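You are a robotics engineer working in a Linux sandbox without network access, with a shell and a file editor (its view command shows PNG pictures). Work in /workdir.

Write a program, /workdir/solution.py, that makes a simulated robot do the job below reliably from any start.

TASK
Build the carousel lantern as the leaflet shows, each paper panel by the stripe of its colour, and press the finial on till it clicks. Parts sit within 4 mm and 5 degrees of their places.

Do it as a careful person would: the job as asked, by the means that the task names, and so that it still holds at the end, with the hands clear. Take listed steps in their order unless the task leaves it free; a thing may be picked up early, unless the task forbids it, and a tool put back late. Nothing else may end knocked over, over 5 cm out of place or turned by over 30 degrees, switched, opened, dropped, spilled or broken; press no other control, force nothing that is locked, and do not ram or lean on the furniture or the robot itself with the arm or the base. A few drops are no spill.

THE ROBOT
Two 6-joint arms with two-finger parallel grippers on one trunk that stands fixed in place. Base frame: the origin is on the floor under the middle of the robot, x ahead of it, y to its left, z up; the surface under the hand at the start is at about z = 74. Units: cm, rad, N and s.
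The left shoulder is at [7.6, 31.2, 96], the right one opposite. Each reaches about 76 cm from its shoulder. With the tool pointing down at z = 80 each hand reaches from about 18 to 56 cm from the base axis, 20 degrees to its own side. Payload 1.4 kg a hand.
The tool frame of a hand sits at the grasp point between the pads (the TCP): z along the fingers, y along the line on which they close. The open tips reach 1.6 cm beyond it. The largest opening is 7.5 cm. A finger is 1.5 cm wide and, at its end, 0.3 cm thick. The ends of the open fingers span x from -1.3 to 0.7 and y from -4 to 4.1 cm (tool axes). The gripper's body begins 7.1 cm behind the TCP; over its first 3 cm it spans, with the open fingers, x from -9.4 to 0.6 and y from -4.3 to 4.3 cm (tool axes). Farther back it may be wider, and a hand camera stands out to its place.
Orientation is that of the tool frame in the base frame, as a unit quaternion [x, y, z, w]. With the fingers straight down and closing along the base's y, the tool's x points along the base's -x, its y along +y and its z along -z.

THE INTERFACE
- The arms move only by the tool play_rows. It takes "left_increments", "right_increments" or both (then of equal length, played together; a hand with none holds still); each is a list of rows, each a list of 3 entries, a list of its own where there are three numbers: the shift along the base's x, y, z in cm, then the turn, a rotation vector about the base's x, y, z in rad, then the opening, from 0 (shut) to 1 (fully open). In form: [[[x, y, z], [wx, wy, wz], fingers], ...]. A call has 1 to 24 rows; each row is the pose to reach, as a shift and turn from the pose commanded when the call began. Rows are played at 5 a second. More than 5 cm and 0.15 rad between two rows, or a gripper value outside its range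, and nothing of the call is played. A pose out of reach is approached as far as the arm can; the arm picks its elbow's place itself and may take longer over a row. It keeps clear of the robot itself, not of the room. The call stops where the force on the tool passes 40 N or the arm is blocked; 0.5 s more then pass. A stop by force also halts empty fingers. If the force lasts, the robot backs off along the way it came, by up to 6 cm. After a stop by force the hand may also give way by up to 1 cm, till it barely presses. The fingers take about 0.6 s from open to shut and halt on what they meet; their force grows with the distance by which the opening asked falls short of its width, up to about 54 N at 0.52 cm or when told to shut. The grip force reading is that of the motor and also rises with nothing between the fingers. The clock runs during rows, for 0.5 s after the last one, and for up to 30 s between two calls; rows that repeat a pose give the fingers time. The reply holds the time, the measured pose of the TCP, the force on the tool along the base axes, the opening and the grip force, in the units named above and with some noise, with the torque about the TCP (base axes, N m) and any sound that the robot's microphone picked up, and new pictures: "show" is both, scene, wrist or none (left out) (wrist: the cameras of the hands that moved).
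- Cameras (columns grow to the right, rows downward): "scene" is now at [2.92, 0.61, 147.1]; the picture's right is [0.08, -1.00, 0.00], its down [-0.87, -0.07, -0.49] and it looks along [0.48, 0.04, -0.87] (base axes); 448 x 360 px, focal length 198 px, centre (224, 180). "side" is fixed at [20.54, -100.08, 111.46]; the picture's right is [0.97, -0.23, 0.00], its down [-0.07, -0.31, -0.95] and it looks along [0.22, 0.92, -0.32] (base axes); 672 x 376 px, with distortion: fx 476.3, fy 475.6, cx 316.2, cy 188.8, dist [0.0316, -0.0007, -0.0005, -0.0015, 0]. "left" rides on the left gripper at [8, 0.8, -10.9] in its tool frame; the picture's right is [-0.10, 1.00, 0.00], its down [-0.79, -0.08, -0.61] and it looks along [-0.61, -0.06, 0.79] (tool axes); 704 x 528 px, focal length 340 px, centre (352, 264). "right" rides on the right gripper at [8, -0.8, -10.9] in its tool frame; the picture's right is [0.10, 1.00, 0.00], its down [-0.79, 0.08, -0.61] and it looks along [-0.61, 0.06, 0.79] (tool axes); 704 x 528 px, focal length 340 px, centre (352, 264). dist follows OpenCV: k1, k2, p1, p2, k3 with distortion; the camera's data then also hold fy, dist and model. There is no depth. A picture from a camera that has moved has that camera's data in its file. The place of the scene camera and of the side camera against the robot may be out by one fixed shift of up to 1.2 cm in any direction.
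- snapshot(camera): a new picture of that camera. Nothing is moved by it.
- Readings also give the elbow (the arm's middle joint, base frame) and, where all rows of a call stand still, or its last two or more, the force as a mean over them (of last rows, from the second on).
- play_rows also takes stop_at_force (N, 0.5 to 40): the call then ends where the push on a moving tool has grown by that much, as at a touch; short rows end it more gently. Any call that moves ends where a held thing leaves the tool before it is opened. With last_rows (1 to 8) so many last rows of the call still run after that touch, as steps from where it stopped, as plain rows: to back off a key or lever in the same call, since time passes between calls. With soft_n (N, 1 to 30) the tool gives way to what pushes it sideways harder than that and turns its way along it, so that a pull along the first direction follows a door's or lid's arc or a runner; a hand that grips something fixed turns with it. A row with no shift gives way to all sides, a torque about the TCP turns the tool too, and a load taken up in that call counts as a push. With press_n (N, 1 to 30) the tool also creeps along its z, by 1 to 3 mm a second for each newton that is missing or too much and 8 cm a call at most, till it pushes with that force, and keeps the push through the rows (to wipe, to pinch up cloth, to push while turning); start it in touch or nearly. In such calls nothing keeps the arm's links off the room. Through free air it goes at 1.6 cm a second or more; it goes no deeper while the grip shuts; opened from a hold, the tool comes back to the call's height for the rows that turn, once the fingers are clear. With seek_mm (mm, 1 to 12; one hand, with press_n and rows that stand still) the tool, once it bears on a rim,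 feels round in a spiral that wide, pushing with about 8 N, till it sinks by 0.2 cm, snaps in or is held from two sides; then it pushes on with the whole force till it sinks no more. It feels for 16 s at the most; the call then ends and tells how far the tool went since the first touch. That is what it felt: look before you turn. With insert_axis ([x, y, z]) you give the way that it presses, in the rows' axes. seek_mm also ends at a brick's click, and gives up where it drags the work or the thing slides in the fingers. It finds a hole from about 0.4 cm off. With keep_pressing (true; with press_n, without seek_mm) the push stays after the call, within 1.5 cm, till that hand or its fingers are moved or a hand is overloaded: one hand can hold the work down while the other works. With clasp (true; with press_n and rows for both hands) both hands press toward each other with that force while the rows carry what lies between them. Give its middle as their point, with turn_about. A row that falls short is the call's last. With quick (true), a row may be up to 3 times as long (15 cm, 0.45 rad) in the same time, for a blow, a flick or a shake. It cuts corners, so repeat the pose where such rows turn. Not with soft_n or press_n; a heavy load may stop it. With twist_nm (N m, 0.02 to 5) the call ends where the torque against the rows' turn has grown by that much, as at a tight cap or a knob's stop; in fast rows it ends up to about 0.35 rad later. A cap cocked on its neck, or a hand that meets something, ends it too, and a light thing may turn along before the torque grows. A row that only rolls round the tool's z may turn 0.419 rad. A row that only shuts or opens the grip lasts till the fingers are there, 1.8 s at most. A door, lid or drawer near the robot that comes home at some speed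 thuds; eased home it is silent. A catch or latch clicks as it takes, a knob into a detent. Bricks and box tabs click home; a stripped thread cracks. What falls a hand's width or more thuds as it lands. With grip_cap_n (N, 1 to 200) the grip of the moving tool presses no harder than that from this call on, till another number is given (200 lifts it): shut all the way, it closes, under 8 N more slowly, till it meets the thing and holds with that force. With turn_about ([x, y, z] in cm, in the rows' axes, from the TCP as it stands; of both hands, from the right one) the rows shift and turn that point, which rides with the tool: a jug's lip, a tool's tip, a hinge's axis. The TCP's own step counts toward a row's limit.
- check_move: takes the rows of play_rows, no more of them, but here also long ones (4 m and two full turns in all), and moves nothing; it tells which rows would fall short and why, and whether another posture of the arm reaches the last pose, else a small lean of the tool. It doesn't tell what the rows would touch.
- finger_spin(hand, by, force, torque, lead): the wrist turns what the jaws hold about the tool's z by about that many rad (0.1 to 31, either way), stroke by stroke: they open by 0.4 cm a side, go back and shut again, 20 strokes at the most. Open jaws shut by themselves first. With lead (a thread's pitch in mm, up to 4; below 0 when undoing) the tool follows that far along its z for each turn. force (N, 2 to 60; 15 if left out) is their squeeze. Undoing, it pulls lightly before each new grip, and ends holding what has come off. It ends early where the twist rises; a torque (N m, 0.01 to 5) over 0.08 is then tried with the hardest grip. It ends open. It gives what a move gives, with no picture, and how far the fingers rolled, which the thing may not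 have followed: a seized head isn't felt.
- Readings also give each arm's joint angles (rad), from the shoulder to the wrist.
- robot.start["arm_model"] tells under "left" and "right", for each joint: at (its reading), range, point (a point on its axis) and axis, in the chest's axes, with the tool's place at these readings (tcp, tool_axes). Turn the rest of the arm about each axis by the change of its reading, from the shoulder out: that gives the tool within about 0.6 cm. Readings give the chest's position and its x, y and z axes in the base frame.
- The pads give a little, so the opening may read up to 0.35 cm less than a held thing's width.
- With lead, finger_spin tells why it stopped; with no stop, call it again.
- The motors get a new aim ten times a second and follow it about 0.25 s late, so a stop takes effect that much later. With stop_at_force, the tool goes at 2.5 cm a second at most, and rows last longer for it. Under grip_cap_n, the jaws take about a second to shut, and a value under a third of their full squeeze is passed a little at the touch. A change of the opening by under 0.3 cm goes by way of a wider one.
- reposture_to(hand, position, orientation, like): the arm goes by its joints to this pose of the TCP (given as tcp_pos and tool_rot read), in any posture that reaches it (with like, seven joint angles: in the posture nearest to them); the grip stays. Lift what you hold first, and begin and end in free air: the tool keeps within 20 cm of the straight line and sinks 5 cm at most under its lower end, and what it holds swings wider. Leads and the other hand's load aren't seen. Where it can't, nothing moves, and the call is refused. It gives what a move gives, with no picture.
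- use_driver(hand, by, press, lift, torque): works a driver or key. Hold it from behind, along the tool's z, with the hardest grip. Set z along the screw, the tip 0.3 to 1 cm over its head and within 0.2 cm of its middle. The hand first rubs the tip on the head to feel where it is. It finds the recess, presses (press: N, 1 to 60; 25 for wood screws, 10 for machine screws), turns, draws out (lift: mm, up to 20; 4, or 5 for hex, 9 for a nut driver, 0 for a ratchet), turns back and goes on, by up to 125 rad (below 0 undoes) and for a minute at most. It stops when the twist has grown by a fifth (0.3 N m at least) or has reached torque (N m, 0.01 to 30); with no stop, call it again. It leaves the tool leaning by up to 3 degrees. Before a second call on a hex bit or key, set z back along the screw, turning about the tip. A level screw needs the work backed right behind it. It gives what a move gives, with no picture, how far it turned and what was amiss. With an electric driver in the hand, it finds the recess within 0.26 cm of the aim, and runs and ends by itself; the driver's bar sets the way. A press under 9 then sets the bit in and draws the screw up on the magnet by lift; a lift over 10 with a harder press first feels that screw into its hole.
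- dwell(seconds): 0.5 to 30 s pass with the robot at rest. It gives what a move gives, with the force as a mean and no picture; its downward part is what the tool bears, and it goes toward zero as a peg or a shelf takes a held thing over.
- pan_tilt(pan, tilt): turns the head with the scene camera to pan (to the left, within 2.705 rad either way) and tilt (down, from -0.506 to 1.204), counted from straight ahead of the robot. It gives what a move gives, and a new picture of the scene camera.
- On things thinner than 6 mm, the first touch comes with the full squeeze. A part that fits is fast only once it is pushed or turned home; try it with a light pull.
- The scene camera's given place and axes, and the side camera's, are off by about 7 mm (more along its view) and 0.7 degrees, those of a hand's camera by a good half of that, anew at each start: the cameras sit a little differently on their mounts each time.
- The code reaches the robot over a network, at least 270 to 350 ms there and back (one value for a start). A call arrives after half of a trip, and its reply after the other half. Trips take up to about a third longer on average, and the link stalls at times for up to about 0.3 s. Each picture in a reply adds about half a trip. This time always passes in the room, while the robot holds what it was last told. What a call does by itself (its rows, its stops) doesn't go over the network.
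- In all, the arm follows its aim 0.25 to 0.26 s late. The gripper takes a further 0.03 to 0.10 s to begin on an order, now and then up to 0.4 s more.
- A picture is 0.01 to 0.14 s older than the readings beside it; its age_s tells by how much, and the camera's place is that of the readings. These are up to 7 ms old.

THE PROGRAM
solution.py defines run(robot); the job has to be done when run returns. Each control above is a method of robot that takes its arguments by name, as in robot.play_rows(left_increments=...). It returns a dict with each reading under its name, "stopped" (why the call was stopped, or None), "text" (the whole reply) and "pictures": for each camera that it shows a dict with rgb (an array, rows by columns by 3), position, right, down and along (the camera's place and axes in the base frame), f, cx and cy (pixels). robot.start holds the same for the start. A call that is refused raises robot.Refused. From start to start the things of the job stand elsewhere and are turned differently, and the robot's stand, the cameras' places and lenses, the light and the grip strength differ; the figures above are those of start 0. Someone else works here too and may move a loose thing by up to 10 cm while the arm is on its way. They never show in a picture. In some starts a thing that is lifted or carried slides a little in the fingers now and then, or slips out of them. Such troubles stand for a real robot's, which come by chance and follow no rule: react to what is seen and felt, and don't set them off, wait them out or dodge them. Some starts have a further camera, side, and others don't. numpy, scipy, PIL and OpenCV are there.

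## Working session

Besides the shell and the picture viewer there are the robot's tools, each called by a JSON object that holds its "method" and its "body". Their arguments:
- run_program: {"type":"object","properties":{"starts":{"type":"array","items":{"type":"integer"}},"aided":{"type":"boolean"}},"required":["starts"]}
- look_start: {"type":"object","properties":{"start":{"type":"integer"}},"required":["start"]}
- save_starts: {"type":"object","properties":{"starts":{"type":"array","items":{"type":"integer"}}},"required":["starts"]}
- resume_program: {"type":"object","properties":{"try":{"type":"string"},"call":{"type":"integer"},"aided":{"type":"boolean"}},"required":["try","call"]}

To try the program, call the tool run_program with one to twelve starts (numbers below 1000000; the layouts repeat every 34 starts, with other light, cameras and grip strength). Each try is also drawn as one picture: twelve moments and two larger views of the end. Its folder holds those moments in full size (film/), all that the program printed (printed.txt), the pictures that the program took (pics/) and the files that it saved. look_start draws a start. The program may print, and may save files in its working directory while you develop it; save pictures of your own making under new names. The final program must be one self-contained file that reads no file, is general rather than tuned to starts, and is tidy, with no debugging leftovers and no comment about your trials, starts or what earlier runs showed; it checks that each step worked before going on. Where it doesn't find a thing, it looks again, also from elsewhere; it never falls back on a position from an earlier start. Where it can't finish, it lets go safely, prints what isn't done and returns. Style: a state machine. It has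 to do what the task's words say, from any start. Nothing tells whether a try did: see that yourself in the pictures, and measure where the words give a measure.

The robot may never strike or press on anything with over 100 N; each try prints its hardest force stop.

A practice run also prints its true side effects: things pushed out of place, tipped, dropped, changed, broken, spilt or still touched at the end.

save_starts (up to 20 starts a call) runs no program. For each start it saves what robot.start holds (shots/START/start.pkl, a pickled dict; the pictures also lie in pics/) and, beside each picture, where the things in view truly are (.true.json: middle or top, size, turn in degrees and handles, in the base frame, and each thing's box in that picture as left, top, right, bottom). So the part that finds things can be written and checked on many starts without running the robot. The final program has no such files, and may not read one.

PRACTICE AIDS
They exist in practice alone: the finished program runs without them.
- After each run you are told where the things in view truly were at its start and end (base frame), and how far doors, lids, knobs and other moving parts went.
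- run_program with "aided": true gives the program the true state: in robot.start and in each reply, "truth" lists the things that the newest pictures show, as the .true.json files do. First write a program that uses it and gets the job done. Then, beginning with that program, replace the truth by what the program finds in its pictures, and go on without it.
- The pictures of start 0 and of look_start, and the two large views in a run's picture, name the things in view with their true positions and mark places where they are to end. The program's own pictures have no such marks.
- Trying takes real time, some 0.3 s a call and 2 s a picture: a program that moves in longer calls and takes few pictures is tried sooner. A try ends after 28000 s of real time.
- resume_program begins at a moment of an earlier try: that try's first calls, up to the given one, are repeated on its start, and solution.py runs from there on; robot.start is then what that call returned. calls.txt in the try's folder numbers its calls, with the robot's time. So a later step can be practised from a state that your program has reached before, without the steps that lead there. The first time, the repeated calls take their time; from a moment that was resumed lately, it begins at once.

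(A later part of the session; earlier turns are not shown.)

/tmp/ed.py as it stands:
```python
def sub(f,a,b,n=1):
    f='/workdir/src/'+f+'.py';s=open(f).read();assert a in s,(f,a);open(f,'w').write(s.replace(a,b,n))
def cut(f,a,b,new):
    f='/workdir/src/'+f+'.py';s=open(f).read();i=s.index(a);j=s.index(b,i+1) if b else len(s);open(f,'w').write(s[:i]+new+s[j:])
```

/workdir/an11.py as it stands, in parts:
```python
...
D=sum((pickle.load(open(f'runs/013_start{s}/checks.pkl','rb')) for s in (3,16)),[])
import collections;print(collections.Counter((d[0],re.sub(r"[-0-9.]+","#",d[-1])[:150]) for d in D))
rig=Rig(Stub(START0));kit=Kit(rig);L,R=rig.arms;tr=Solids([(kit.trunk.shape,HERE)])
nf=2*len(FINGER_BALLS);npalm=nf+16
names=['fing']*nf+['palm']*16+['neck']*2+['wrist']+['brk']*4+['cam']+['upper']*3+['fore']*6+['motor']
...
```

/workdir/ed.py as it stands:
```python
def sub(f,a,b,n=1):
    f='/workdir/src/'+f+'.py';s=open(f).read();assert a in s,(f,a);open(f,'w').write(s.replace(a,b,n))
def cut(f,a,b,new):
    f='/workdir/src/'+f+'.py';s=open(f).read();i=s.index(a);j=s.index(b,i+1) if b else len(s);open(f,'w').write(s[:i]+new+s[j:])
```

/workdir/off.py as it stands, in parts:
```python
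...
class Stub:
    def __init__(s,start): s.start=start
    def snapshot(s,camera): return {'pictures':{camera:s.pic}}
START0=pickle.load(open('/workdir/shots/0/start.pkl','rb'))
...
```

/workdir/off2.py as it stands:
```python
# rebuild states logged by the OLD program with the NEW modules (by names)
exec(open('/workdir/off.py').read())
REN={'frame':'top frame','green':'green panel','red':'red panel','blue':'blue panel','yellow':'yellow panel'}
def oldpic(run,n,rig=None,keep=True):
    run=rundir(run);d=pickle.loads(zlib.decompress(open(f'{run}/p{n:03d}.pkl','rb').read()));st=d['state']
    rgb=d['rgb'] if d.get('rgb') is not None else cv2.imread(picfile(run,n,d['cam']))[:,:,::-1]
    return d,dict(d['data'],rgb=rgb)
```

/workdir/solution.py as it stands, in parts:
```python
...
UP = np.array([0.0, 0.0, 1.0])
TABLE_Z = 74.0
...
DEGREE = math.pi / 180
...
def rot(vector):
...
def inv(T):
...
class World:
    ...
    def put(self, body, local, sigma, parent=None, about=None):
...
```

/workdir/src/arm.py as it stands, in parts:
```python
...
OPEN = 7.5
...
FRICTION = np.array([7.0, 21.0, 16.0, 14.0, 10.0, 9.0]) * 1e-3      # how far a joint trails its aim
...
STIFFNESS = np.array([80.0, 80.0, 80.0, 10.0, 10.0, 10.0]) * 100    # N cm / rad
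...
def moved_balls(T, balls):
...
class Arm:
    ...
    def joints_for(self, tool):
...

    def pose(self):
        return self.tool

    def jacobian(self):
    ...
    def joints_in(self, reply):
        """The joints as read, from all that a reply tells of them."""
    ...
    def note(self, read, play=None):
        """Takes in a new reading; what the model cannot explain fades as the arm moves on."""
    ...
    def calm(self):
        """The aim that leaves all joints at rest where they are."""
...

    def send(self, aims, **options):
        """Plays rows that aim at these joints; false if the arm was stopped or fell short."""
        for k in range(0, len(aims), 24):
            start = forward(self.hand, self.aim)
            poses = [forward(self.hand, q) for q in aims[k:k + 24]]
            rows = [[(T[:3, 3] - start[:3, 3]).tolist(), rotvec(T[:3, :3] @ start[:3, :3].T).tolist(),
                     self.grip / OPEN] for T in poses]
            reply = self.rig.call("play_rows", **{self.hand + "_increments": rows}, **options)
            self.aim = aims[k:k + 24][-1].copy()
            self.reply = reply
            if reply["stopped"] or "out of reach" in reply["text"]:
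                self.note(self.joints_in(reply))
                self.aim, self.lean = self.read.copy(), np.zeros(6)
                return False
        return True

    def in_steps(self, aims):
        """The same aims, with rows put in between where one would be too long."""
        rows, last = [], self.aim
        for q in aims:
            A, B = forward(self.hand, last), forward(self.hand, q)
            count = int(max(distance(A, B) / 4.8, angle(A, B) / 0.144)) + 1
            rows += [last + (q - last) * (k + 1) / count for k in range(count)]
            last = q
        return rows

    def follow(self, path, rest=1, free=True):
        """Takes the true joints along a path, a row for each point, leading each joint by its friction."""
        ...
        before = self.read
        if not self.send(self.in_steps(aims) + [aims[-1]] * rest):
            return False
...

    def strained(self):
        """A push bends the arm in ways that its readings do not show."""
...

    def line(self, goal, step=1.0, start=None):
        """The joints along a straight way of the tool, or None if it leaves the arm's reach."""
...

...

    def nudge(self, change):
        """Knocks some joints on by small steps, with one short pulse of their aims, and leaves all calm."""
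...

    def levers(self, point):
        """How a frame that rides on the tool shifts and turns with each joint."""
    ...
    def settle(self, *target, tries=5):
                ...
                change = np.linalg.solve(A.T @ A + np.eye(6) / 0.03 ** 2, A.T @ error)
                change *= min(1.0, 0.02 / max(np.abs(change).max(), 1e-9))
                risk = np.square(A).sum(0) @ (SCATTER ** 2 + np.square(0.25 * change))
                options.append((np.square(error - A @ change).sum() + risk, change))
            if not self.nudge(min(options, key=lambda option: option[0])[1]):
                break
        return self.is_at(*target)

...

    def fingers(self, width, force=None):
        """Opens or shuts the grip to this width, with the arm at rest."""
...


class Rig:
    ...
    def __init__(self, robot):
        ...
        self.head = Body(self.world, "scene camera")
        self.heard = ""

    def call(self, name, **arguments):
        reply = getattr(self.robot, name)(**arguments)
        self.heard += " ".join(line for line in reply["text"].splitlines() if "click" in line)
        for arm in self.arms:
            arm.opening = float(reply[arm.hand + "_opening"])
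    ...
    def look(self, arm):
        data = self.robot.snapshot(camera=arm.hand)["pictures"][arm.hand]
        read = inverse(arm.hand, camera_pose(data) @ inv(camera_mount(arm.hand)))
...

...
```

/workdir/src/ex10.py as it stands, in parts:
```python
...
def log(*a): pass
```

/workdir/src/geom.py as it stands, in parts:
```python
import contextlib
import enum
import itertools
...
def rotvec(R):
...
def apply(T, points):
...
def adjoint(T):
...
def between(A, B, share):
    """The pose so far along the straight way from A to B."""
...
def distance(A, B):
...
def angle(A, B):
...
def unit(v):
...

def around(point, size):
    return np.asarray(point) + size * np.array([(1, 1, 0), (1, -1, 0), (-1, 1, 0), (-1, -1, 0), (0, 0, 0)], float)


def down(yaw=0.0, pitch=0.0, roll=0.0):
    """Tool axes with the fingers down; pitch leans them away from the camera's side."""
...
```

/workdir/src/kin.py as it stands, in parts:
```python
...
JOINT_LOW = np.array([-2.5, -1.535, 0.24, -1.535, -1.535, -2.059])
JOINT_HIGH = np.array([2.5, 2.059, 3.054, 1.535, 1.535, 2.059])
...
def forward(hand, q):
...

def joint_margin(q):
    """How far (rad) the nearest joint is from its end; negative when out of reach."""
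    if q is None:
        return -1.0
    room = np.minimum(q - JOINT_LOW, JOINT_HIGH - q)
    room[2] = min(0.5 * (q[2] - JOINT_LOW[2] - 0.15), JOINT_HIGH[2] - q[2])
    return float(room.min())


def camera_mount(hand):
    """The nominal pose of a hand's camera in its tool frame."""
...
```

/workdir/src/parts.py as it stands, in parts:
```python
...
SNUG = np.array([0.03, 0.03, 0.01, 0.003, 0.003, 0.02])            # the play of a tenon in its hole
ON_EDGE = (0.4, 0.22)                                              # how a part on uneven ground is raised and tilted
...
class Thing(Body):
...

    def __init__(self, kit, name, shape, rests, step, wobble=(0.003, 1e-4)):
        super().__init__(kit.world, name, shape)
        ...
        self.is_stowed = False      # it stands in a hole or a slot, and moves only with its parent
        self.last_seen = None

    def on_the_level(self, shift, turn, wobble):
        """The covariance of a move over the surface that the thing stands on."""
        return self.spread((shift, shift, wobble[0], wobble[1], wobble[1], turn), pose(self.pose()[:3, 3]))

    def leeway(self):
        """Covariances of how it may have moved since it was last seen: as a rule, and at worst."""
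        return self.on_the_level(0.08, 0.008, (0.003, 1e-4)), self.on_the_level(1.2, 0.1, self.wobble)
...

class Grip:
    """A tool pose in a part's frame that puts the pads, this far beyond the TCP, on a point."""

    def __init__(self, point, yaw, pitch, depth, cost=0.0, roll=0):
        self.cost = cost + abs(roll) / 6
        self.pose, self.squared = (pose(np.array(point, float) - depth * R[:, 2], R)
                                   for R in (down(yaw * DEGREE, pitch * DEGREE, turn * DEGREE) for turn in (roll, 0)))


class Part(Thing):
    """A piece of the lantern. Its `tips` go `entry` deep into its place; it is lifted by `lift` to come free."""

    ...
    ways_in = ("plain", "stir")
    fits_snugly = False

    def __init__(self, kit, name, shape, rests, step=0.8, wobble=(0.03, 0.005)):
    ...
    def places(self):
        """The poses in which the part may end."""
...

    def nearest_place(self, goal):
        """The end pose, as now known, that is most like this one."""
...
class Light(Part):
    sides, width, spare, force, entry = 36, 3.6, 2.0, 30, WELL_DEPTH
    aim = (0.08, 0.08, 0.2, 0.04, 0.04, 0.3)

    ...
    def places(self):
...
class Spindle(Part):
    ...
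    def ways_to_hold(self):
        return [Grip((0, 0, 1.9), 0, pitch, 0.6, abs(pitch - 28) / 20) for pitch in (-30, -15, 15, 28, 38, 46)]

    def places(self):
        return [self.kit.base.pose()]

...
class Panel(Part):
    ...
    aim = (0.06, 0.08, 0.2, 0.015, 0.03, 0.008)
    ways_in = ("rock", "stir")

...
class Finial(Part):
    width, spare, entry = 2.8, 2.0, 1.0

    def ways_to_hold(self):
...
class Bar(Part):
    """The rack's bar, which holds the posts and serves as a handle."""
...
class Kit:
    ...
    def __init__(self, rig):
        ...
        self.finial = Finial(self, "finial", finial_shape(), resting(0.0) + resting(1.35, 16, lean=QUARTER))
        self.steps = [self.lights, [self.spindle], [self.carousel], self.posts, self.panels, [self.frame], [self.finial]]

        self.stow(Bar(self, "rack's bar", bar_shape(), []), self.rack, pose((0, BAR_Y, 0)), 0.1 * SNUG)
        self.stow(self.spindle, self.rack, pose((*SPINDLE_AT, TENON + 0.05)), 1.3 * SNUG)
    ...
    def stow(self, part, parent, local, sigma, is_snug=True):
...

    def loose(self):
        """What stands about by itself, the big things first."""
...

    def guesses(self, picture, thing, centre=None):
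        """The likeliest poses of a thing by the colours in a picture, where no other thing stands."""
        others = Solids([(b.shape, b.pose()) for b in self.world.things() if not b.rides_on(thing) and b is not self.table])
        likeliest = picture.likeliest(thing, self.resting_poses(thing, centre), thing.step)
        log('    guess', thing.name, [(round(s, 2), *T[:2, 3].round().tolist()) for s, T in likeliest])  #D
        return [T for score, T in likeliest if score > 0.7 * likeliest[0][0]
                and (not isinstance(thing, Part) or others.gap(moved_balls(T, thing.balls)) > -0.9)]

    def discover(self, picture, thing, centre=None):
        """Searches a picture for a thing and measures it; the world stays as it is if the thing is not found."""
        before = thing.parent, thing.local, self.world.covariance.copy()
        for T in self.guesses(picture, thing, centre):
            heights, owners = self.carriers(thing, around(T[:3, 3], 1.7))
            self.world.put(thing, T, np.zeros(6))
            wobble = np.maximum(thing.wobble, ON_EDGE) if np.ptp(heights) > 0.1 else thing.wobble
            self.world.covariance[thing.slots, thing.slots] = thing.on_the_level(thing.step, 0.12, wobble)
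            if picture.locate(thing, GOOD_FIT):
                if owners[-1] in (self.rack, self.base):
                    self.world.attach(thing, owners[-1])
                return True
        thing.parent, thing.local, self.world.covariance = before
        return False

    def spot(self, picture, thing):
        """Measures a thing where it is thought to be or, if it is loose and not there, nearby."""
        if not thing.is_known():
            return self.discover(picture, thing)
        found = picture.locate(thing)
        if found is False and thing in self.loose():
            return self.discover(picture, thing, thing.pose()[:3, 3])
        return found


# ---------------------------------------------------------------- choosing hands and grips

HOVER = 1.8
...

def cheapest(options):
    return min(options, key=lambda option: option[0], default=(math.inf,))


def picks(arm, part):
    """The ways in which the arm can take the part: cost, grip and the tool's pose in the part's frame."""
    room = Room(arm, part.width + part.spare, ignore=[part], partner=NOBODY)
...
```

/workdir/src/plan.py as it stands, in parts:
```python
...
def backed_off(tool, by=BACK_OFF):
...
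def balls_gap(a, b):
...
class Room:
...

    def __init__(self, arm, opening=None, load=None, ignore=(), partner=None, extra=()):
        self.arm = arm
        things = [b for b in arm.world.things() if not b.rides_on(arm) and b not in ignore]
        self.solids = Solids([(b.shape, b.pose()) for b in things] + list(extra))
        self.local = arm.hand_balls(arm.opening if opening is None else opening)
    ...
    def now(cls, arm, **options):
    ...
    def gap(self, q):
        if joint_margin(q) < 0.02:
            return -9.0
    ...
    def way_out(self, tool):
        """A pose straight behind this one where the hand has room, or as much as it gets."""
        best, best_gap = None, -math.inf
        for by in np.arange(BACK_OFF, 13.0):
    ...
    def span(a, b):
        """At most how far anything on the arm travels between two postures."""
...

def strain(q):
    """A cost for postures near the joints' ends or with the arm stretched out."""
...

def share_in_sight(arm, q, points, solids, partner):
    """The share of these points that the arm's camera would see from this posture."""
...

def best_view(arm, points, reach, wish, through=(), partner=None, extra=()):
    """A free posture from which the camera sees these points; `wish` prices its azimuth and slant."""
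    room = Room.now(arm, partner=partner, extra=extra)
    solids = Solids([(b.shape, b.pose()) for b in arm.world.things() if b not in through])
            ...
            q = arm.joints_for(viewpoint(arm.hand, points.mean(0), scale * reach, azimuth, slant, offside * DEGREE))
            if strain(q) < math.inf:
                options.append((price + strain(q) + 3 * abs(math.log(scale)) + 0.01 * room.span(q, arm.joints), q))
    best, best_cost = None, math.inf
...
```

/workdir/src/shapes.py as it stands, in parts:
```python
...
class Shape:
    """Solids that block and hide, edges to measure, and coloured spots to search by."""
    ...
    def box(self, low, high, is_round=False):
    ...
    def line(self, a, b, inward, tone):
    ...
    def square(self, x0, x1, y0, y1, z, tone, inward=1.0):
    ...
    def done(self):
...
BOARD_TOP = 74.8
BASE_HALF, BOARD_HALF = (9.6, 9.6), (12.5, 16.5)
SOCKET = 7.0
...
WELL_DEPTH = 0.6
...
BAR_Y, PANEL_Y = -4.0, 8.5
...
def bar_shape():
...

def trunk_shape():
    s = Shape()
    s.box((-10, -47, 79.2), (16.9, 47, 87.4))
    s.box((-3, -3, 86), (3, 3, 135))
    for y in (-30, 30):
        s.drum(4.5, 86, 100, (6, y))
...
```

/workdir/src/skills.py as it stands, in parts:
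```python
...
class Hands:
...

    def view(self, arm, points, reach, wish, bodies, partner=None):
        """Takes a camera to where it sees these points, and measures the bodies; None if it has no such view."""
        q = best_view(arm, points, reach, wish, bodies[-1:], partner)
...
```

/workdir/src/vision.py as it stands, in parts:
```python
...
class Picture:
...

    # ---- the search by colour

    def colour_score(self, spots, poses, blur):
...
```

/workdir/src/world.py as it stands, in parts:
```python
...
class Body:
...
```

```bash
cd /workdir && cp -r src old/src2 && cat > e1.py <<'E'
from ed import *
# ---- kin
cut('kin','def joint_margin(q):','def camera_mount','''def joint_margin(q):
    """How far (rad) the nearest joint is from its end, or the elbow from being stretched."""
    room = np.minimum(q - JOINT_LOW, JOINT_HIGH - q)
    room[2] = min(0.5 * (q[2] - JOINT_LOW[2] - 0.15), JOINT_HIGH[2] - q[2])
    return float(room.min())


''')
# ---- arm
sub('arm','''    def pose(self):
        return self.tool
''','''    def margin(self, q):
        """How much room the joints have in this true posture; negative when it is out of reach."""
        return -1.0 if q is None else joint_margin(q - self.joints + self.read)

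    def pose(self):
        return self.tool
''')
cut('arm','    def send(self, aims','    def in_steps','''    def send(self, aims, **options):
        """Plays rows that aim at these joints; false if the arm was stopped or fell short."""
        for k in range(0, len(aims), 24):
            start = forward(self.hand, self.aim)
            poses = [forward(self.hand, q) for q in aims[k:k + 24]]
            rows = [[(T[:3, 3] - start[:3, 3]).tolist(), rotvec(T[:3, :3] @ start[:3, :3].T).tolist(),
                     self.grip / OPEN] for T in poses]
            self.reply = self.rig.call("play_rows", **{self.hand + "_increments": rows}, **options)
            self.aim = aims[k:k + 24][-1].copy()
            if self.reply["stopped"] or "out of reach" in self.reply["text"]:
                self.note(self.joints_in(self.reply))
                self.aim, self.lean = self.read.copy(), np.zeros(6)
                if not self.reply["stopped"]:
                    self.aim_anew()
                return False
        return True

    def aim_anew(self):
        """After a move that fell short the robot's aim is not known: this sets it to where the arm is."""
        T = forward(self.hand, self.aim)
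        with contextlib.suppress(self.rig.robot.Refused):
            self.rig.call("reposture_to", hand=self.hand, position=T[:3, 3].tolist(),
                          orientation=Rotation.from_matrix(T[:3, :3]).as_quat().tolist(),
                          like=list(self.reply[self.hand + "_joint angles"]))

''')
sub('arm','''        for q in aims:
            A, B =''','''        for q in np.clip(aims, JOINT_LOW + 0.003, JOINT_HIGH - 0.003):
            A, B =''')
sub('arm','if not self.send(self.in_steps(aims) + [aims[-1]] * rest):','if not self.send(self.in_steps(aims + [aims[-1]] * rest)):')
cut('arm','    def line(self, goal','    def nudge','''    def line(self, goals, step):
        """The joints along straight ways of the tool through these poses, or None if they leave the arm's reach."""
        path = []
        for start, goal in zip([self.tool] + goals, goals):
            count = int(max(distance(start, goal) / step, angle(start, goal) / (0.04 * step))) + 1
            path += [self.joints_for(between(start, goal, (k + 1) / count)) for k in range(count)]
        return path if min(map(self.margin, path)) > min(0.0, self.margin(self.joints) - 0.01) else None

    def glide(self, goals, step, free=True):
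        path = self.line(goals, step)
        return path is not None and self.follow(path, free=free)

''')
sub('arm','''            if not self.nudge(min(options, key=lambda option: option[0])[1]):
                break
''','''            left, change = cheapest(options)
            if left > 0.85 * error @ error or not self.nudge(change):
                break
''')
sub('arm','''                change *= min(1.0, 0.02 / max(np.abs(change).max(), 1e-9))
''','''                change *= min(1.0, 0.03 / max(np.abs(change).max(), 1e-9))
''')
sub('arm','''    def fingers(self, width, force=None):''','''    def press(self, point, force):
        """Pushes such a frame down with about this force."""
        push = -force * self.levers(point)[2] / STIFFNESS
        if self.send(self.in_steps([self.calm() + push + FRICTION * np.sign(push) * [0, 1, 1, 0, 0, 0]] * 3)):
            self.note(self.joints_in(self.reply))
        self.strained()

    def relax(self):
        """Takes the strain off the joints, so that the hand will not jump when it lets go."""
        self.lean = np.zeros(6)
        if self.send(self.in_steps([self.calm()])):
            self.note(self.joints_in(self.reply))

    def fingers(self, width, force=None):''')
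sub('arm','''        self.heard = ""

    def call(self, name, **arguments):
        reply = getattr(self.robot, name)(**arguments)
        self.heard += " ".join(line for line in reply["text"].splitlines() if "click" in line)
''','''        self.has_clicked = False

    def listen(self, reply):
        sounds = [line for line in reply["text"].splitlines() if line.startswith("heard")]
        self.has_clicked |= any("snap" in sound or "click" in sound for sound in sounds)
        return reply

    def call(self, name, **arguments):
        reply = self.listen(getattr(self.robot, name)(**arguments))
''')
sub('arm','self.robot.snapshot(camera=arm.hand)','self.listen(self.robot.snapshot(camera=arm.hand))')
sub('geom','''def around(''','''def cheapest(options):
    """The option whose first entry, its cost, is least."""
    return min(options, key=lambda option: option[0], default=(math.inf,))


def around(''')
sub('geom','import contextlib\n','import collections\nimport contextlib\n')
# ---- plan
sub('plan','''partner=None, extra=()):
        self.arm = arm''','''partner=None):
        self.arm = arm''')
sub('plan',' for b in things] + list(extra))',' for b in things])')
sub('plan','if joint_margin(q) < 0.02:','if self.arm.margin(q) < 0.01:')
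cut('plan','def strain(q):','def share_in_sight','''def strain(arm, q, least=0.055):
    """A cost for postures near the joints' ends or with the arm stretched out."""
    margin = arm.margin(q)
    return math.inf if margin < least else 6.0 * max(0.0, 0.3 - margin) ** 2 / 0.09


''')
sub('plan','through=(), partner=None, extra=()):','through=(), partner=None):')
sub('plan','Room.now(arm, partner=partner, extra=extra)','Room.now(arm, partner=partner)')
sub('plan','''            if strain(q) < math.inf:
                options.append((price + strain(q) + 3 * abs(math.log(scale)) + 0.01 * room.span(q, arm.joints), q))''','''            cost = price + strain(arm, q) + 3 * abs(math.log(scale))
            if cost < math.inf:
                options.append((cost + 0.01 * room.span(q, arm.joints), q))''')
sub('plan','''        best, best_gap = None, -math.inf''','''        best, best_gap = backed_off(tool), -8.0''')
# ---- shapes
sub('shapes','''def trunk_shape():
    s = Shape()
''','''def trunk_shape():
    """The robot's trunk, and the level in front of it that the hands stay above."""
    s = Shape()
    s.box((17, -110, 60), (110, 110, TABLE_Z - 0.2))
''')
sub('shapes','BASE_HALF, BOARD_HALF = (9.6, 9.6), (12.5, 16.5)','BASE_HALF, BOARD_HALF, TABLE_HALF = (9.6, 9.6), (12.5, 16.5), (40.0, 60.0)')
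# ---- vision
sub('vision','''    # ---- the search by colour
''','''    def shows(self, points, body):
        """At which of these points the body would be in sight."""
        seen = apply(inv(self.camera.pose()), points)
        return self.inside(self.project(seen), 15) & (seen[:, 2] > 6.0) & ~self.hidden(points, body)

    # ---- the search by colour
''')
E
python e1.py && python - <<'E'
from ed import *
# ---- parts, first half
sub('parts','''    def __init__(self, kit, name, shape, rests, step, wobble=(0.003, 1e-4)):''','''    proof = GOOD_FIT      # how well its outline has to fit where it is first found

    def __init__(self, kit, name, shape, rests, step, wobble=(0.003, 1e-4)):''')
sub('parts','''        self.last_seen = None

''','''        self.last_seen = None

    def forget(self):
        """It is not where it was thought to be."""
        self.last_seen = self.pose()[:3, 3]
        self.parent, self.local, self.is_stowed, self.is_snug = None, None, False, False

''')
cut('parts','class Grip:','class Part(Thing)','''class Grip:
    """A tool pose in a part's frame that puts the pads, this far beyond the TCP, on a point."""

    def __init__(self, point, yaw, pitch, depth, cost=0.0, roll=0):
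        R = down(yaw * DEGREE, pitch * DEGREE, roll * DEGREE)
        self.pose, self.cost = pose(np.array(point, float) - depth * R[:, 2], R), cost + abs(roll) / 6


''')
sub('parts','''    def nearest_place(self, goal):''','''    def squared(self, hold):
        """What becomes of a hold when the pads have centred the part and turned it square to themselves."""
        across = hold[:3, 1] * [1.0, 1.0, 0.0]
        across = unit(across if self.sides > 4 else across * (np.abs(across) == np.abs(across).max()))
        R, pads = rot(np.cross(hold[:3, 1], across)) @ hold[:3, :3], apply(hold, UP)
        return pose(pads - (pads @ across) * across - R[:, 2], R)

    def come_square(self, arm):
        """Takes in that the part lies flat between the pads of the hand that holds it."""
        hold = self.squared(inv(self.local))
        pads = pose(apply(hold, UP), np.array([np.cross(hold[:3, 1], UP), hold[:3, 1], UP]).T)
        A = adjoint(inv(pads))
        firmness = np.square([0.0, 1 / 0.06, 0.0, self.has_flanks / 0.012, 0.0, (self.sides <= 4) / 0.012])
        self.world.measure(arm, self, inv(hold), (A.T * firmness) @ A, np.zeros(6))

    def nearest_place(self, goal):''')
sub('parts','''    fits_snugly = False
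''','''    fits_snugly, has_flanks = False, True
''')
sub('parts','''    sides, width, spare, force, entry = 36, 3.6, 2.0, 30, WELL_DEPTH
''','''    sides, width, spare, force, entry, proof = 36, 3.6, 2.0, 30, WELL_DEPTH, 0.7
''')
sub('parts','''    width, spare, entry = 2.8, 2.0, 1.0
''','''    width, spare, entry, proof, has_flanks = 2.8, 2.0, 1.0, 0.75, False
''')
sub('parts','for pitch in (-30, -15, 15, 28, 38, 46)]\n\n    def places(self):\n        return [self.kit.base.pose()]','for pitch in (-30, -15, 15, 28, 38, 46, 78)]\n\n    def places(self):\n        return [self.kit.base.pose()]')
sub('parts','ways_in = ("rock", "stir")','ways_in = ("plain", "rock", "plain", "stir")')
sub('parts','''        self.stow(Bar(self, "rack's bar", bar_shape(), []), self.rack, pose((0, BAR_Y, 0)), 0.1 * SNUG)''','''        self.parts = [part for step in self.steps for part in step]

        self.stow(Bar(self, "rack's bar", bar_shape(), []), self.rack, pose((0, BAR_Y, 0)), 0.1 * SNUG)''')
sub('parts','''[self.frame], [self.finial]]

''','''[self.frame], [self.finial]]
''')
cut('parts','    def loose(self):','    def guesses(','''    def to_do(self):
        return [part for part in self.parts if not part.is_placed]

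    def next_parts(self):
        """What is left of the first step that is not done."""
        steps = [[part for part in step if not part.is_placed] for step in self.steps]
        return next((step for step in steps if step), [])

    def loose(self):
        """What stands about by itself, the big things first."""
        parts = [part for part in self.parts if not part.is_stowed and not isinstance(part.parent, Arm)]
        return [self.base, self.rack, self.tray] + parts

    def loose_near(self, point):
        return [thing for thing in self.loose() if thing.is_known()
                and balls_gap(moved_balls(thing.pose(), thing.balls), np.array([[*point[:2], TABLE_Z, 0.0]])) < 13.0]

    def on_the_table(self, points):
        if not self.table.is_known():
            return np.ones(len(points), bool)
        return (np.abs(apply(inv(self.table.pose()), points)[:, :2]) < TABLE_HALF).all(1)

    def grid(self, step, centre=None):
        """Points of the table within the robot's view, or near a point."""
        low, high = ((17, -75), (85, 62)) if centre is None else (centre[:2] - 13, centre[:2] + 13)
        points = np.mgrid[low[0]:high[0]:step, low[1]:high[1]:step, TABLE_Z:TABLE_Z + 1].reshape(3, -1).T
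        return points[self.on_the_table(points)]

    def carriers(self, thing, points):
        """For points of the table: the height of the surface that this thing would find there, and whose it is."""
        heights, owners = np.full(len(points), TABLE_Z), np.full(len(points), None)
        boards = [(self.tray, BOARD_HALF), (self.rack, BOARD_HALF)]
        for carrier, half in boards + [(self.base, BASE_HALF)] * (thing.last_seen is not None):
            if isinstance(thing, Part) and carrier.is_known():
                on = (np.abs(apply(inv(carrier.pose()), points)[:, :2]) < half).all(1)
                heights[on], owners[on] = carrier.pose()[2, 3], carrier
        return heights, owners

    def resting_poses(self, thing, points):
        """All poses in which a thing may rest at these points of the table."""
        points = np.column_stack([points[:, :2], self.carriers(thing, points)[0]])
        poses = np.tile(thing.rests, (len(points), 1, 1))
        poses[:, :3, 3] += np.repeat(points, len(thing.rests), 0)
        return poses

    def beside(self, thing):
        """The solids of all else that stands on the table."""
        return Solids([(b.shape, b.pose()) for b in self.world.things()
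                       if not b.rides_on(thing) and b not in (self.table, self.trunk)])

''')
cut('parts','    def guesses(','# ---------------------------------------------------------------- choosing','''    def guesses(self, picture, thing, centre=None):
        """The likeliest poses of a thing by the colours in a picture, where no other thing stands."""
        others = self.beside(thing)
        likeliest = picture.likeliest(thing, self.resting_poses(thing, self.grid(thing.step, centre)), thing.step)
        log('    guess', thing.name, [(round(s, 2), *T[:2, 3].round().tolist()) for s, T in likeliest])  #D
        free = [(score, T) for score, T in likeliest
                if not isinstance(thing, Part) or others.gap(moved_balls(T, thing.balls)) > -0.9]
        return [T for score, T in free if score > 0.7 * free[0][0]]

    def discover(self, picture, thing, centre=None):
        """Searches a picture for a thing and measures it; the world stays as it is if the thing is not found."""
        before = thing.parent, thing.local, self.world.covariance.copy()
        for T in self.guesses(picture, thing, centre):
            heights, owners = self.carriers(thing, around(T[:3, 3], 1.7))
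            self.world.put(thing, T, np.zeros(6))
            wobble = np.maximum(thing.wobble, ON_EDGE) if np.ptp(heights) > 0.1 else thing.wobble
            self.world.covariance[thing.slots, thing.slots] = thing.on_the_level(thing.step, 0.12, wobble)
            if picture.locate(thing, thing.proof):
                if owners[-1] in (self.rack, self.base):
                    self.world.attach(thing, owners[-1])
                return True
        thing.parent, thing.local, self.world.covariance = before
        return False

    def spot(self, picture, thing):
        """Measures a thing where it is thought to be or, if it is loose and not there, nearby."""
        if not thing.is_known():
            return self.discover(picture, thing)
        found = picture.locate(thing)
        if found is False and thing in self.loose():
            return self.discover(picture, thing, thing.pose()[:3, 3])
        return found


''')
E
sed -i 's/^MODS=.*/MODS="geom kin shapes world vision arm plan parts".split()+[m for m in "choice skills job truth".split() if os.path.exists(f"\/workdir\/src\/{m}.py")]/' off.py
python - <<'E'
s=open('/workdir/src/parts.py').read();i=s.index('# ---------------------------------------------------------------- choosing')
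open('/workdir/src/choice.py','w').write('\n\n'+s[i:]);open('/workdir/src/parts.py','w').write(s[:i].rstrip()+'\n')
E
(python t19.py 12 16 25 32 20 23 > /tmp/a.txt 2>&1 &) ; python t19.py 9 0 36 11 7 33 ; sleep 5; cat /tmp/a.txt
```

```text
9 scene table:? leaflet(63.1,-10.3,74.0 y-1 t29)~ base(36.7,-8.8,76.8 y-105 t0) e1.4 rack(41.7,23.4,74.8 y1 t0) e1.2 tray(42.1,-39.9,74.8 y-3 t0) tea light 1:? tea light 2:? carousel:? top frame:? finial:? 6s
12 scene table(66.0,-0.9,74.0 y0 t0) leaflet(67.1,-5.0,73.9 y2 t29)~ base(39.7,-1.3,76.8 y-176 t0) e1.0 rack(46.3,30.5,74.8 y0 t0) e1.0 tray(48.1,-33.2,74.8 y4 t0) tea light 1:? tea light 2:? carousel:? top frame(52.1,-41.3,75.8 y42 t0) e1.0~ finial:? 5s
Traceback (most recent call last):
  File "/workdir/t19.py", line 25, in <module>
    pic=rig.look(rig.arms[HANDS.index(d['cam'])])
  File "/workdir/src/arm.py", line 354, in look
    data = self.listen(self.robot.snapshot(camera=arm.hand))["pictures"][arm.hand]
           ~~~~~~~~~~~^^^^^^^^^^^^^^^^^^^^^^^^^^^^^^^^^^^^^^
  File "/workdir/src/arm.py", line 336, in listen
    sounds = [line for line in reply["text"].splitlines() if line.startswith("heard")]
                               ~~~~~^^^^^^^^
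KeyError: 'text'Traceback (most recent call last):
  File "/workdir/t19.py", line 25, in <module>
    pic=rig.look(rig.arms[HANDS.index(d['cam'])])
  File "/workdir/src/arm.py", line 354, in look
    data = self.listen(self.robot.snapshot(camera=arm.hand))["pictures"][arm.hand]
           ~~~~~~~~~~~^^^^^^^^^^^^^^^^^^^^^^^^^^^^^^^^^^^^^^
  File "/workdir/src/arm.py", line 336, in listen
    sounds = [line for line in reply["text"].splitlines() if line.startswith("heard")]
                               ~~~~~^^^^^^^^
KeyError: 'text'
```

```bash
cd /workdir && sed -i "s/return {'pictures':{camera:s.pic}}/return {'pictures':{camera:s.pic},'text':''}/" off.py && export OMP_NUM_THREADS=1 OPENBLAS_NUM_THREADS=1 && (python t19.py v 12 16 25 32 20 23 > /tmp/a.txt 2>&1 &) ; python t19.py v 9 0 36 11 7 33 > /tmp/b.txt 2>&1; sleep 8; cat /tmp/a.txt /tmp/b.txt | grep -E ' (scene|wrist) '; cat /tmp/a.txt /tmp/b.txt | grep -E '^ +0 (table|leaflet|tray|carousel|top frame|base|rack) ' | awk '{printf "%s%s", $0, (NR%7?" ":"\n")}' | sed -E 's/ +0 / /g; s/np.float64//g; s/([0-9]\.[0-9]{2})[0-9]+/\1/g'
```

```text
12 scene table(66.0,-0.9,74.0 y0 t0) leaflet(67.1,-5.0,73.9 y2 t29)~ base(39.7,-1.3,76.8 y-176 t0) e1.0 rack(46.3,30.5,74.8 y0 t0) e1.0 tray(48.1,-33.2,74.8 y4 t0) tea light 1:? tea light 2:? carousel:? top frame(52.1,-41.3,75.8 y42 t0) e1.0~ finial:? 4s
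12 wrist table(65.6,-1.0,74.0 y0 t0) leaflet(66.7,-5.1,73.9 y2 t29)~ base(39.3,-1.5,76.8 y-176 t0) e0.9 rack(45.9,30.3,74.8 y0 t0) e1.1 tray(47.6,-32.4,74.8 y4 t0) tea light 1(68.0,1.8,74.0 y0 t0) tea light 2(30.1,32.1,74.0 y2 t0) e1.0 carousel(51.5,-21.9,80.6 y-1 t0) e0.9 top frame(51.8,-41.5,75.7 y42 t0) e0.8 finial(36.5,-24.6,76.9 y-88 t90) e0.8 ['green', 'red', 'blue', 'yellow'] 7s
16 scene table:? leaflet(60.7,4.7,73.9 y3 t30) base(35.2,2.6,76.8 y178 t0) e0.9 rack(42.4,34.3,74.8 y0 t0) tray(42.5,-29.4,74.8 y1 t0) e1.4 tea light 1:? tea light 2:? carousel:? top frame(37.8,-36.2,75.7 y8 t0) e1.1 finial:? 4s
16 wrist table:? leaflet(60.6,5.1,73.8 y3 t30) base(35.1,2.8,76.8 y178 t0) e0.8 rack(42.2,34.6,74.8 y0 t0) tray(42.6,-28.5,74.8 y0 t0) e1.1 tea light 1(26.8,17.6,74.0 y-0 t0) e0.8 tea light 2(25.2,30.6,74.0 y-0 t0) e0.6 carousel(51.7,-8.8,78.0 y-3 t7) e0.9 top frame(37.7,-35.7,75.9 y8 t0) e1.1 finial(34.4,-25.0,76.1 y101 t90) e2.5 ['green', 'red', 'blue', 'yellow'] 10s
25 scene table:? leaflet(61.3,-8.4,73.9 y-7 t30) base(44.4,-8.2,76.8 y6 t0) e0.8 rack(42.0,24.1,74.8 y0 t0) e0.7 tray(39.7,-38.1,74.8 y-4 t0) tea light 1:? tea light 2:? carousel:? top frame:? finial:? 4s
25 wrist table:? leaflet(60.7,-8.8,73.9 y-8 t30) base(43.8,-8.3,76.8 y6 t0) e0.6 rack(41.7,23.9,74.8 y-0 t0) e0.6 tray(38.9,-38.4,74.8 y-4 t0) tea light 1(24.5,11.2,74.0 y4 t0) e0.6 tea light 2(22.5,25.4,74.0 y-4 t0) e0.6 carousel(44.2,-28.3,80.6 y5 t0) e0.7 top frame(37.3,-50.4,75.7 y-38 t5) e0.4 finial:? ['green', 'red', 'blue', 'yellow'] 12s
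32 scene table:? leaflet(63.3,-13.9,73.9 y13 t30)~ base(43.1,-9.8,76.8 y2 t0) e0.8 rack(41.9,19.7,74.8 y1 t0) e0.4 tray(44.0,-41.9,74.8 y-2 t0) tea light 1:? tea light 2:? carousel:? top frame(40.3,-50.8,75.8 y-35 t0) e1.2 finial:? 4s
32 wrist table:? leaflet(63.3,-13.8,74.0 y13 t30)~ base(43.0,-9.7,76.8 y3 t0) e0.7 rack(41.7,19.9,74.8 y1 t0) e0.4 tray(44.0,-42.1,74.8 y-2 t0) tea light 1(37.1,9.0,74.8 y2 t0) e0.4 tea light 2(25.5,27.9,74.0 y-1 t0) e0.2 carousel(43.7,-30.9,78.3 y-0 t0) e1.0 top frame(40.3,-50.9,75.7 y-35 t0) e1.2 finial(27.0,-19.4,75.4 y-108 t76) e0.8 ['green', 'red', 'blue', 'yellow'] 8s
20 scene table:? leaflet(59.2,-12.9,74.1 y4 t30)~ base(44.2,-16.1,76.8 y-4 t0) e2.0 rack(41.8,17.8,74.8 y0 t0) tray(41.6,-46.1,74.8 y0 t0) e2.6 tea light 1:? tea light 2:? carousel:? top frame(39.0,-56.1,75.9 y-43 t1) e2.3~ finial:? 4s
20 wrist table:? leaflet(59.2,-12.1,73.9 y5 t29)~ base(44.2,-15.3,76.8 y-4 t0) e1.2 rack(41.8,18.3,74.8 y-0 t0) tray(41.7,-44.7,74.8 y-0 t0) e1.3 tea light 1(25.1,-19.7,74.0 y4 t0) e1.2 tea light 2:? carousel(46.2,-34.2,80.6 y-1 t0) e1.2 top frame(39.2,-55.1,75.8 y-43 t0) e1.3 finial(24.1,-34.3,75.4 y70 t90) e2.4 ['green', 'red', 'blue', 'yellow'] 9s
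23 scene table(59.7,-1.5,74.0 y-0 t0) leaflet(59.7,1.0,73.9 y-1 t29) base(41.2,0.2,76.8 y9 t0) e1.1 rack(40.5,29.9,74.8 y-0 t0) e1.1 tray(39.3,-33.9,74.8 y5 t0) tea light 1:? tea light 2:? carousel:? top frame:? finial:? 4s
23 wrist table(60.1,-2.0,74.0 y-0 t0) leaflet(60.2,0.5,73.9 y-1 t29) base(41.6,-0.2,76.8 y9 t0) e0.6 rack(41.1,29.5,74.8 y-0 t0) e0.4 tray(39.6,-34.3,74.8 y5 t0) tea light 1(23.6,-12.3,74.0 y1 t0) e0.6 tea light 2(25.3,21.0,74.0 y-2 t0) e0.5 carousel:? top frame(40.6,-46.2,75.7 y-28 t5) e0.8 finial:? ['green', 'red', 'blue', 'yellow'] 12s
9 scene table:? leaflet(63.1,-10.3,74.0 y-1 t29)~ base(36.7,-8.8,76.8 y-105 t0) e1.4 rack(41.7,23.4,74.8 y1 t0) e1.2 tray(42.1,-39.9,74.8 y-3 t0) tea light 1:? tea light 2:? carousel:? top frame:? finial:? 4s
9 wrist table:? leaflet(62.7,-10.2,74.0 y-1 t29)~ base(36.4,-8.5,76.8 y-105 t0) e1.1 rack(41.4,23.5,74.8 y1 t0) e1.0 tray(41.7,-39.9,74.8 y-3 t0) tea light 1(25.2,33.1,74.0 y-1 t0) e1.3 tea light 2(29.0,26.7,74.8 y0 t2) e1.1 carousel(47.0,-29.8,80.5 y-0 t1) e1.3 top frame(35.4,-51.0,75.8 y-32 t5) e1.4 finial(31.9,-22.5,76.9 y-88 t91) e1.3 ['green', 'red', 'blue', 'yellow'] 9s
0 scene table(60.8,-12.1,74.0 y-0 t0) leaflet(62.1,-8.5,74.0 y-4 t29) base(42.8,-11.5,76.8 y-4 t0) e0.3 rack(41.6,19.5,74.8 y-1 t0) e0.1 tray(42.1,-42.8,74.8 y3 t0) tea light 1:? tea light 2:? carousel:? top frame(48.3,-48.2,75.8 y15 t0) e0.6~ finial:? 3s
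0 wrist table(60.8,-11.5,74.0 y-0 t0) leaflet(62.1,-8.0,73.9 y-4 t29) base(42.8,-11.1,76.8 y-4 t0) e0.4 rack(41.4,19.9,74.8 y-0 t0) e0.4 tray(42.3,-42.6,74.8 y4 t0) tea light 1(23.9,23.8,74.0 y1 t0) e0.5 tea light 2:? carousel(40.8,-29.3,78.3 y-2 t0) e0.5 top frame(48.6,-47.8,75.7 y15 t0) e0.3 finial(27.4,-20.2,74.0 y-1 t0) e0.5 ['green', 'red', 'blue', 'yellow'] 7s
36 scene table(61.0,-1.0,74.0 y0 t0) leaflet(60.7,-0.9,74.0 y-4 t29) base(42.3,-1.6,76.8 y178 t0) e1.0 rack(41.8,31.2,74.8 y2 t0) tray(39.4,-33.1,74.8 y3 t0) e1.1 tea light 1:? tea light 2:? carousel:? top frame(42.9,-43.2,75.8 y24 t0) e0.8~ finial:? 4s
36 wrist table(61.1,-1.1,74.0 y0 t0) leaflet(60.8,-1.1,74.0 y-4 t29) base(42.4,-1.8,76.8 y178 t0) e0.8 rack(41.9,31.0,74.8 y2 t0) tray(39.5,-33.5,74.8 y3 t0) e0.7 tea light 1(31.7,16.8,74.8 y1 t0) e0.8 tea light 2(25.2,43.1,74.0 y-2 t0) e0.7 carousel(43.5,-22.8,80.5 y2 t0) e0.8 top frame(43.1,-43.4,75.7 y24 t0) e0.7 finial(30.6,-17.2,76.5 y-82 t81) e0.6 ['green', 'red', 'blue', 'yellow'] 8s
11 scene table:? leaflet(58.6,-10.9,74.0 y3 t29)~ base(42.2,-10.8,76.8 y-9 t0) e1.0 rack(40.6,19.3,74.8 y1 t0) tray(39.6,-43.0,74.8 y-4 t0) e1.3 tea light 1:? tea light 2:? carousel:? top frame:? finial:? 4s
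11 wrist table:? leaflet(58.9,-10.8,73.8 y3 t29)~ base(42.7,-10.4,76.8 y-9 t0) e0.4 rack(41.2,19.3,74.8 y-0 t0) tray(40.1,-42.2,74.8 y-5 t0) e0.4 tea light 1(28.1,15.4,74.6 y-3 t22) e0.1 tea light 2(56.3,20.2,74.0 y2 t0) e0.4 carousel:? top frame(35.8,-53.6,75.7 y-41 t5) e0.5 finial(30.7,-33.4,76.2 y-88 t90) e1.1 ['green', 'red', 'blue', 'yellow'] 9s
7 scene table:? leaflet(66.7,-14.6,73.9 y1 t29)~ base(47.4,-17.8,76.8 y-3 t0) e1.3 rack(47.4,14.7,74.8 y1 t0) e1.0 tray(48.6,-49.6,74.8 y3 t0) tea light 1:? tea light 2:? carousel:? top frame(50.1,-58.7,75.8 y-31 t0) e1.5~ finial:? 3s
7 wrist table:? leaflet(66.5,-14.3,73.9 y2 t29)~ base(47.3,-17.7,76.8 y-2 t0) e1.1 rack(47.1,14.8,74.8 y1 t0) e0.7 tray(48.8,-49.4,74.8 y4 t0) tea light 1(29.5,16.7,74.0 y-0 t0) e0.6 tea light 2(36.2,36.4,74.0 y1 t0) e0.5 carousel:? top frame(50.3,-58.6,75.8 y-31 t0) e1.8 finial(30.6,-40.7,75.4 y80 t90) e2.0 ['green', 'red', 'blue', 'yellow'] 8s
33 scene table:? leaflet(66.2,-10.3,73.9 y8 t29)~ base(44.6,-6.1,76.8 y10 t0) e1.0 rack(47.2,24.4,74.8 y1 t0) e0.7 tray(47.6,-39.1,74.8 y0 t0) tea light 1:? tea light 2:? carousel:? top frame(43.9,-46.0,75.7 y-8 t0) e1.6~ finial:? 4s
33 wrist table:? leaflet(65.6,-10.1,73.8 y9 t30)~ base(44.2,-5.7,76.8 y10 t0) e0.4 rack(46.7,24.4,74.8 y1 t0) e0.2 tray(47.3,-38.7,74.8 y1 t0) tea light 1(27.7,15.3,74.0 y0 t0) e0.3 tea light 2(66.2,23.9,74.0 y-0 t0) e0.2 carousel(47.1,-26.0,78.4 y-2 t2) e0.7 top frame(43.4,-45.4,75.7 y-8 t0) e0.9 finial:? ['green', 'red', 'blue', 'yellow'] 12s
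 table True (0.62, (0.00), 603.77) base True (0.92, (0.00), 267.69) rack True (0.83, (0.00), 325.93) leaflet True (0.97, (0.00), 239.20) tray True (0.72, (0.00), 211.23) carousel False (0.72, (0.00), 211.23) top frame True (0.96, (0.00), 146.54)
 table False (0.57, (0.00), 501.64) base True (0.92, (0.00), 346.80) rack True (0.84, (0.00), 397.30) leaflet True (0.96, (0.00), 297.38) tray True (0.63, (0.00), 278.47) carousel False (0.63, (0.00), 278.47) top frame True (0.97, (0.00), 251.23)
 table False  base True (0.91, (0.00), 280.64) rack True (0.86, (0.00), 357.75) leaflet True (0.99, (0.00), 271.36) tray True (0.78, (0.00), 305.51) carousel False (0.78, (0.00), 305.51) top frame False (0.78, (0.00), 305.51)
 table False  base True (0.89, (0.00), 317.88) rack True (0.87, (0.00), 385.12) leaflet True (1.0, (0.00), 279.01) tray True (0.65, (0.00), 274.97) carousel False (0.65, (0.00), 274.97) top frame True (0.87, (0.00), 227.20)
 table False  base True (0.87, (0.00), 254.10) rack True (0.90, (0.00), 298.15) leaflet True (0.95, (0.00), 263.32) tray True (0.79, (0.00), 245.47) carousel False (0.79, (0.00), 245.47) top frame True (0.88, (0.01), 182.15)
 table True (0.63, (0.00), 420.35) base True (0.89, (0.00), 261.26) rack True (0.88, (0.00), 313.62) leaflet True (1.0, (0.00), 241.49) tray True (0.81, (0.00), 217.92) carousel False (0.81, (0.00), 217.92) top frame False (0.81, (0.00), 217.92)
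 table False (0.55, (0.00), 487.38) base True (0.91, (0.00), 305.95) rack True (0.82, (0.00), 302.65) leaflet True (0.90, (0.00), 293.14) tray True (0.71, (0.00), 308.13) carousel False (0.71, (0.00), 308.13) top frame False (0.71, (0.00), 308.13)
 table True (0.69, (0.00), 628.04) base True (0.83, (0.00), 276.40) rack True (0.82, (0.00), 280.76) leaflet True (1.0, (0.00), 253.78) tray True (0.65, (0.00), 229.56) carousel False (0.65, (0.00), 229.56) top frame True (0.92, (0.00), 167.44)
 table True (0.71, (0.00), 382.55) base True (0.90, (0.00), 246.15) rack True (0.87, (0.00), 279.09) leaflet True (0.95, (0.00), 247.51) tray True (0.74, (0.00), 181.97) carousel False (0.74, (0.00), 181.97) top frame True (0.95, (0.00), 158.88)
 table False  base True (0.87, (0.00), 209.98) rack True (0.85, (0.00), 213.14) leaflet True (0.98, (0.00), 231.14) tray True (0.77, (0.00), 182.65) carousel False (0.77, (0.00), 182.65) top frame False (0.77, (0.00), 182.65)
 table False  base True (0.92, (0.00), 178.55) rack True (0.89, (0.00), 221.00) leaflet True (0.94, (0.00), 234.59) tray True (0.82, (0.00), 141.72) carousel False (0.82, (0.00), 141.72) top frame True (0.79, (0.00), 129.09)
 table False  base True (0.86, (0.00), 217.52) rack True (0.83, (0.00), 233.70) leaflet True (0.97, (0.00), 221.01) tray True (0.81, (0.00), 150.42) carousel False (0.81, (0.00), 150.42) top frame True (0.93, (0.00), 145.50)
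```

```bash
cd /workdir && cat > t21.py <<'E'
exec(open('off2.py').read())
ims=[]
for s in (12,16,25,32,20,23,9,0,36,11,7,33):
    d,data=oldpic('012_%d'%s,1);im=np.ascontiguousarray(data['rgb'][20:270,40:430,::-1]);im=cv2.resize(im,None,fx=1.25,fy=1.25);cv2.putText(im,str(s),(3,14),0,.6,(0,255,255),2);ims.append(im)
tile(ims,W=2000)
E
python t21.py
```

```text
(no output)
```

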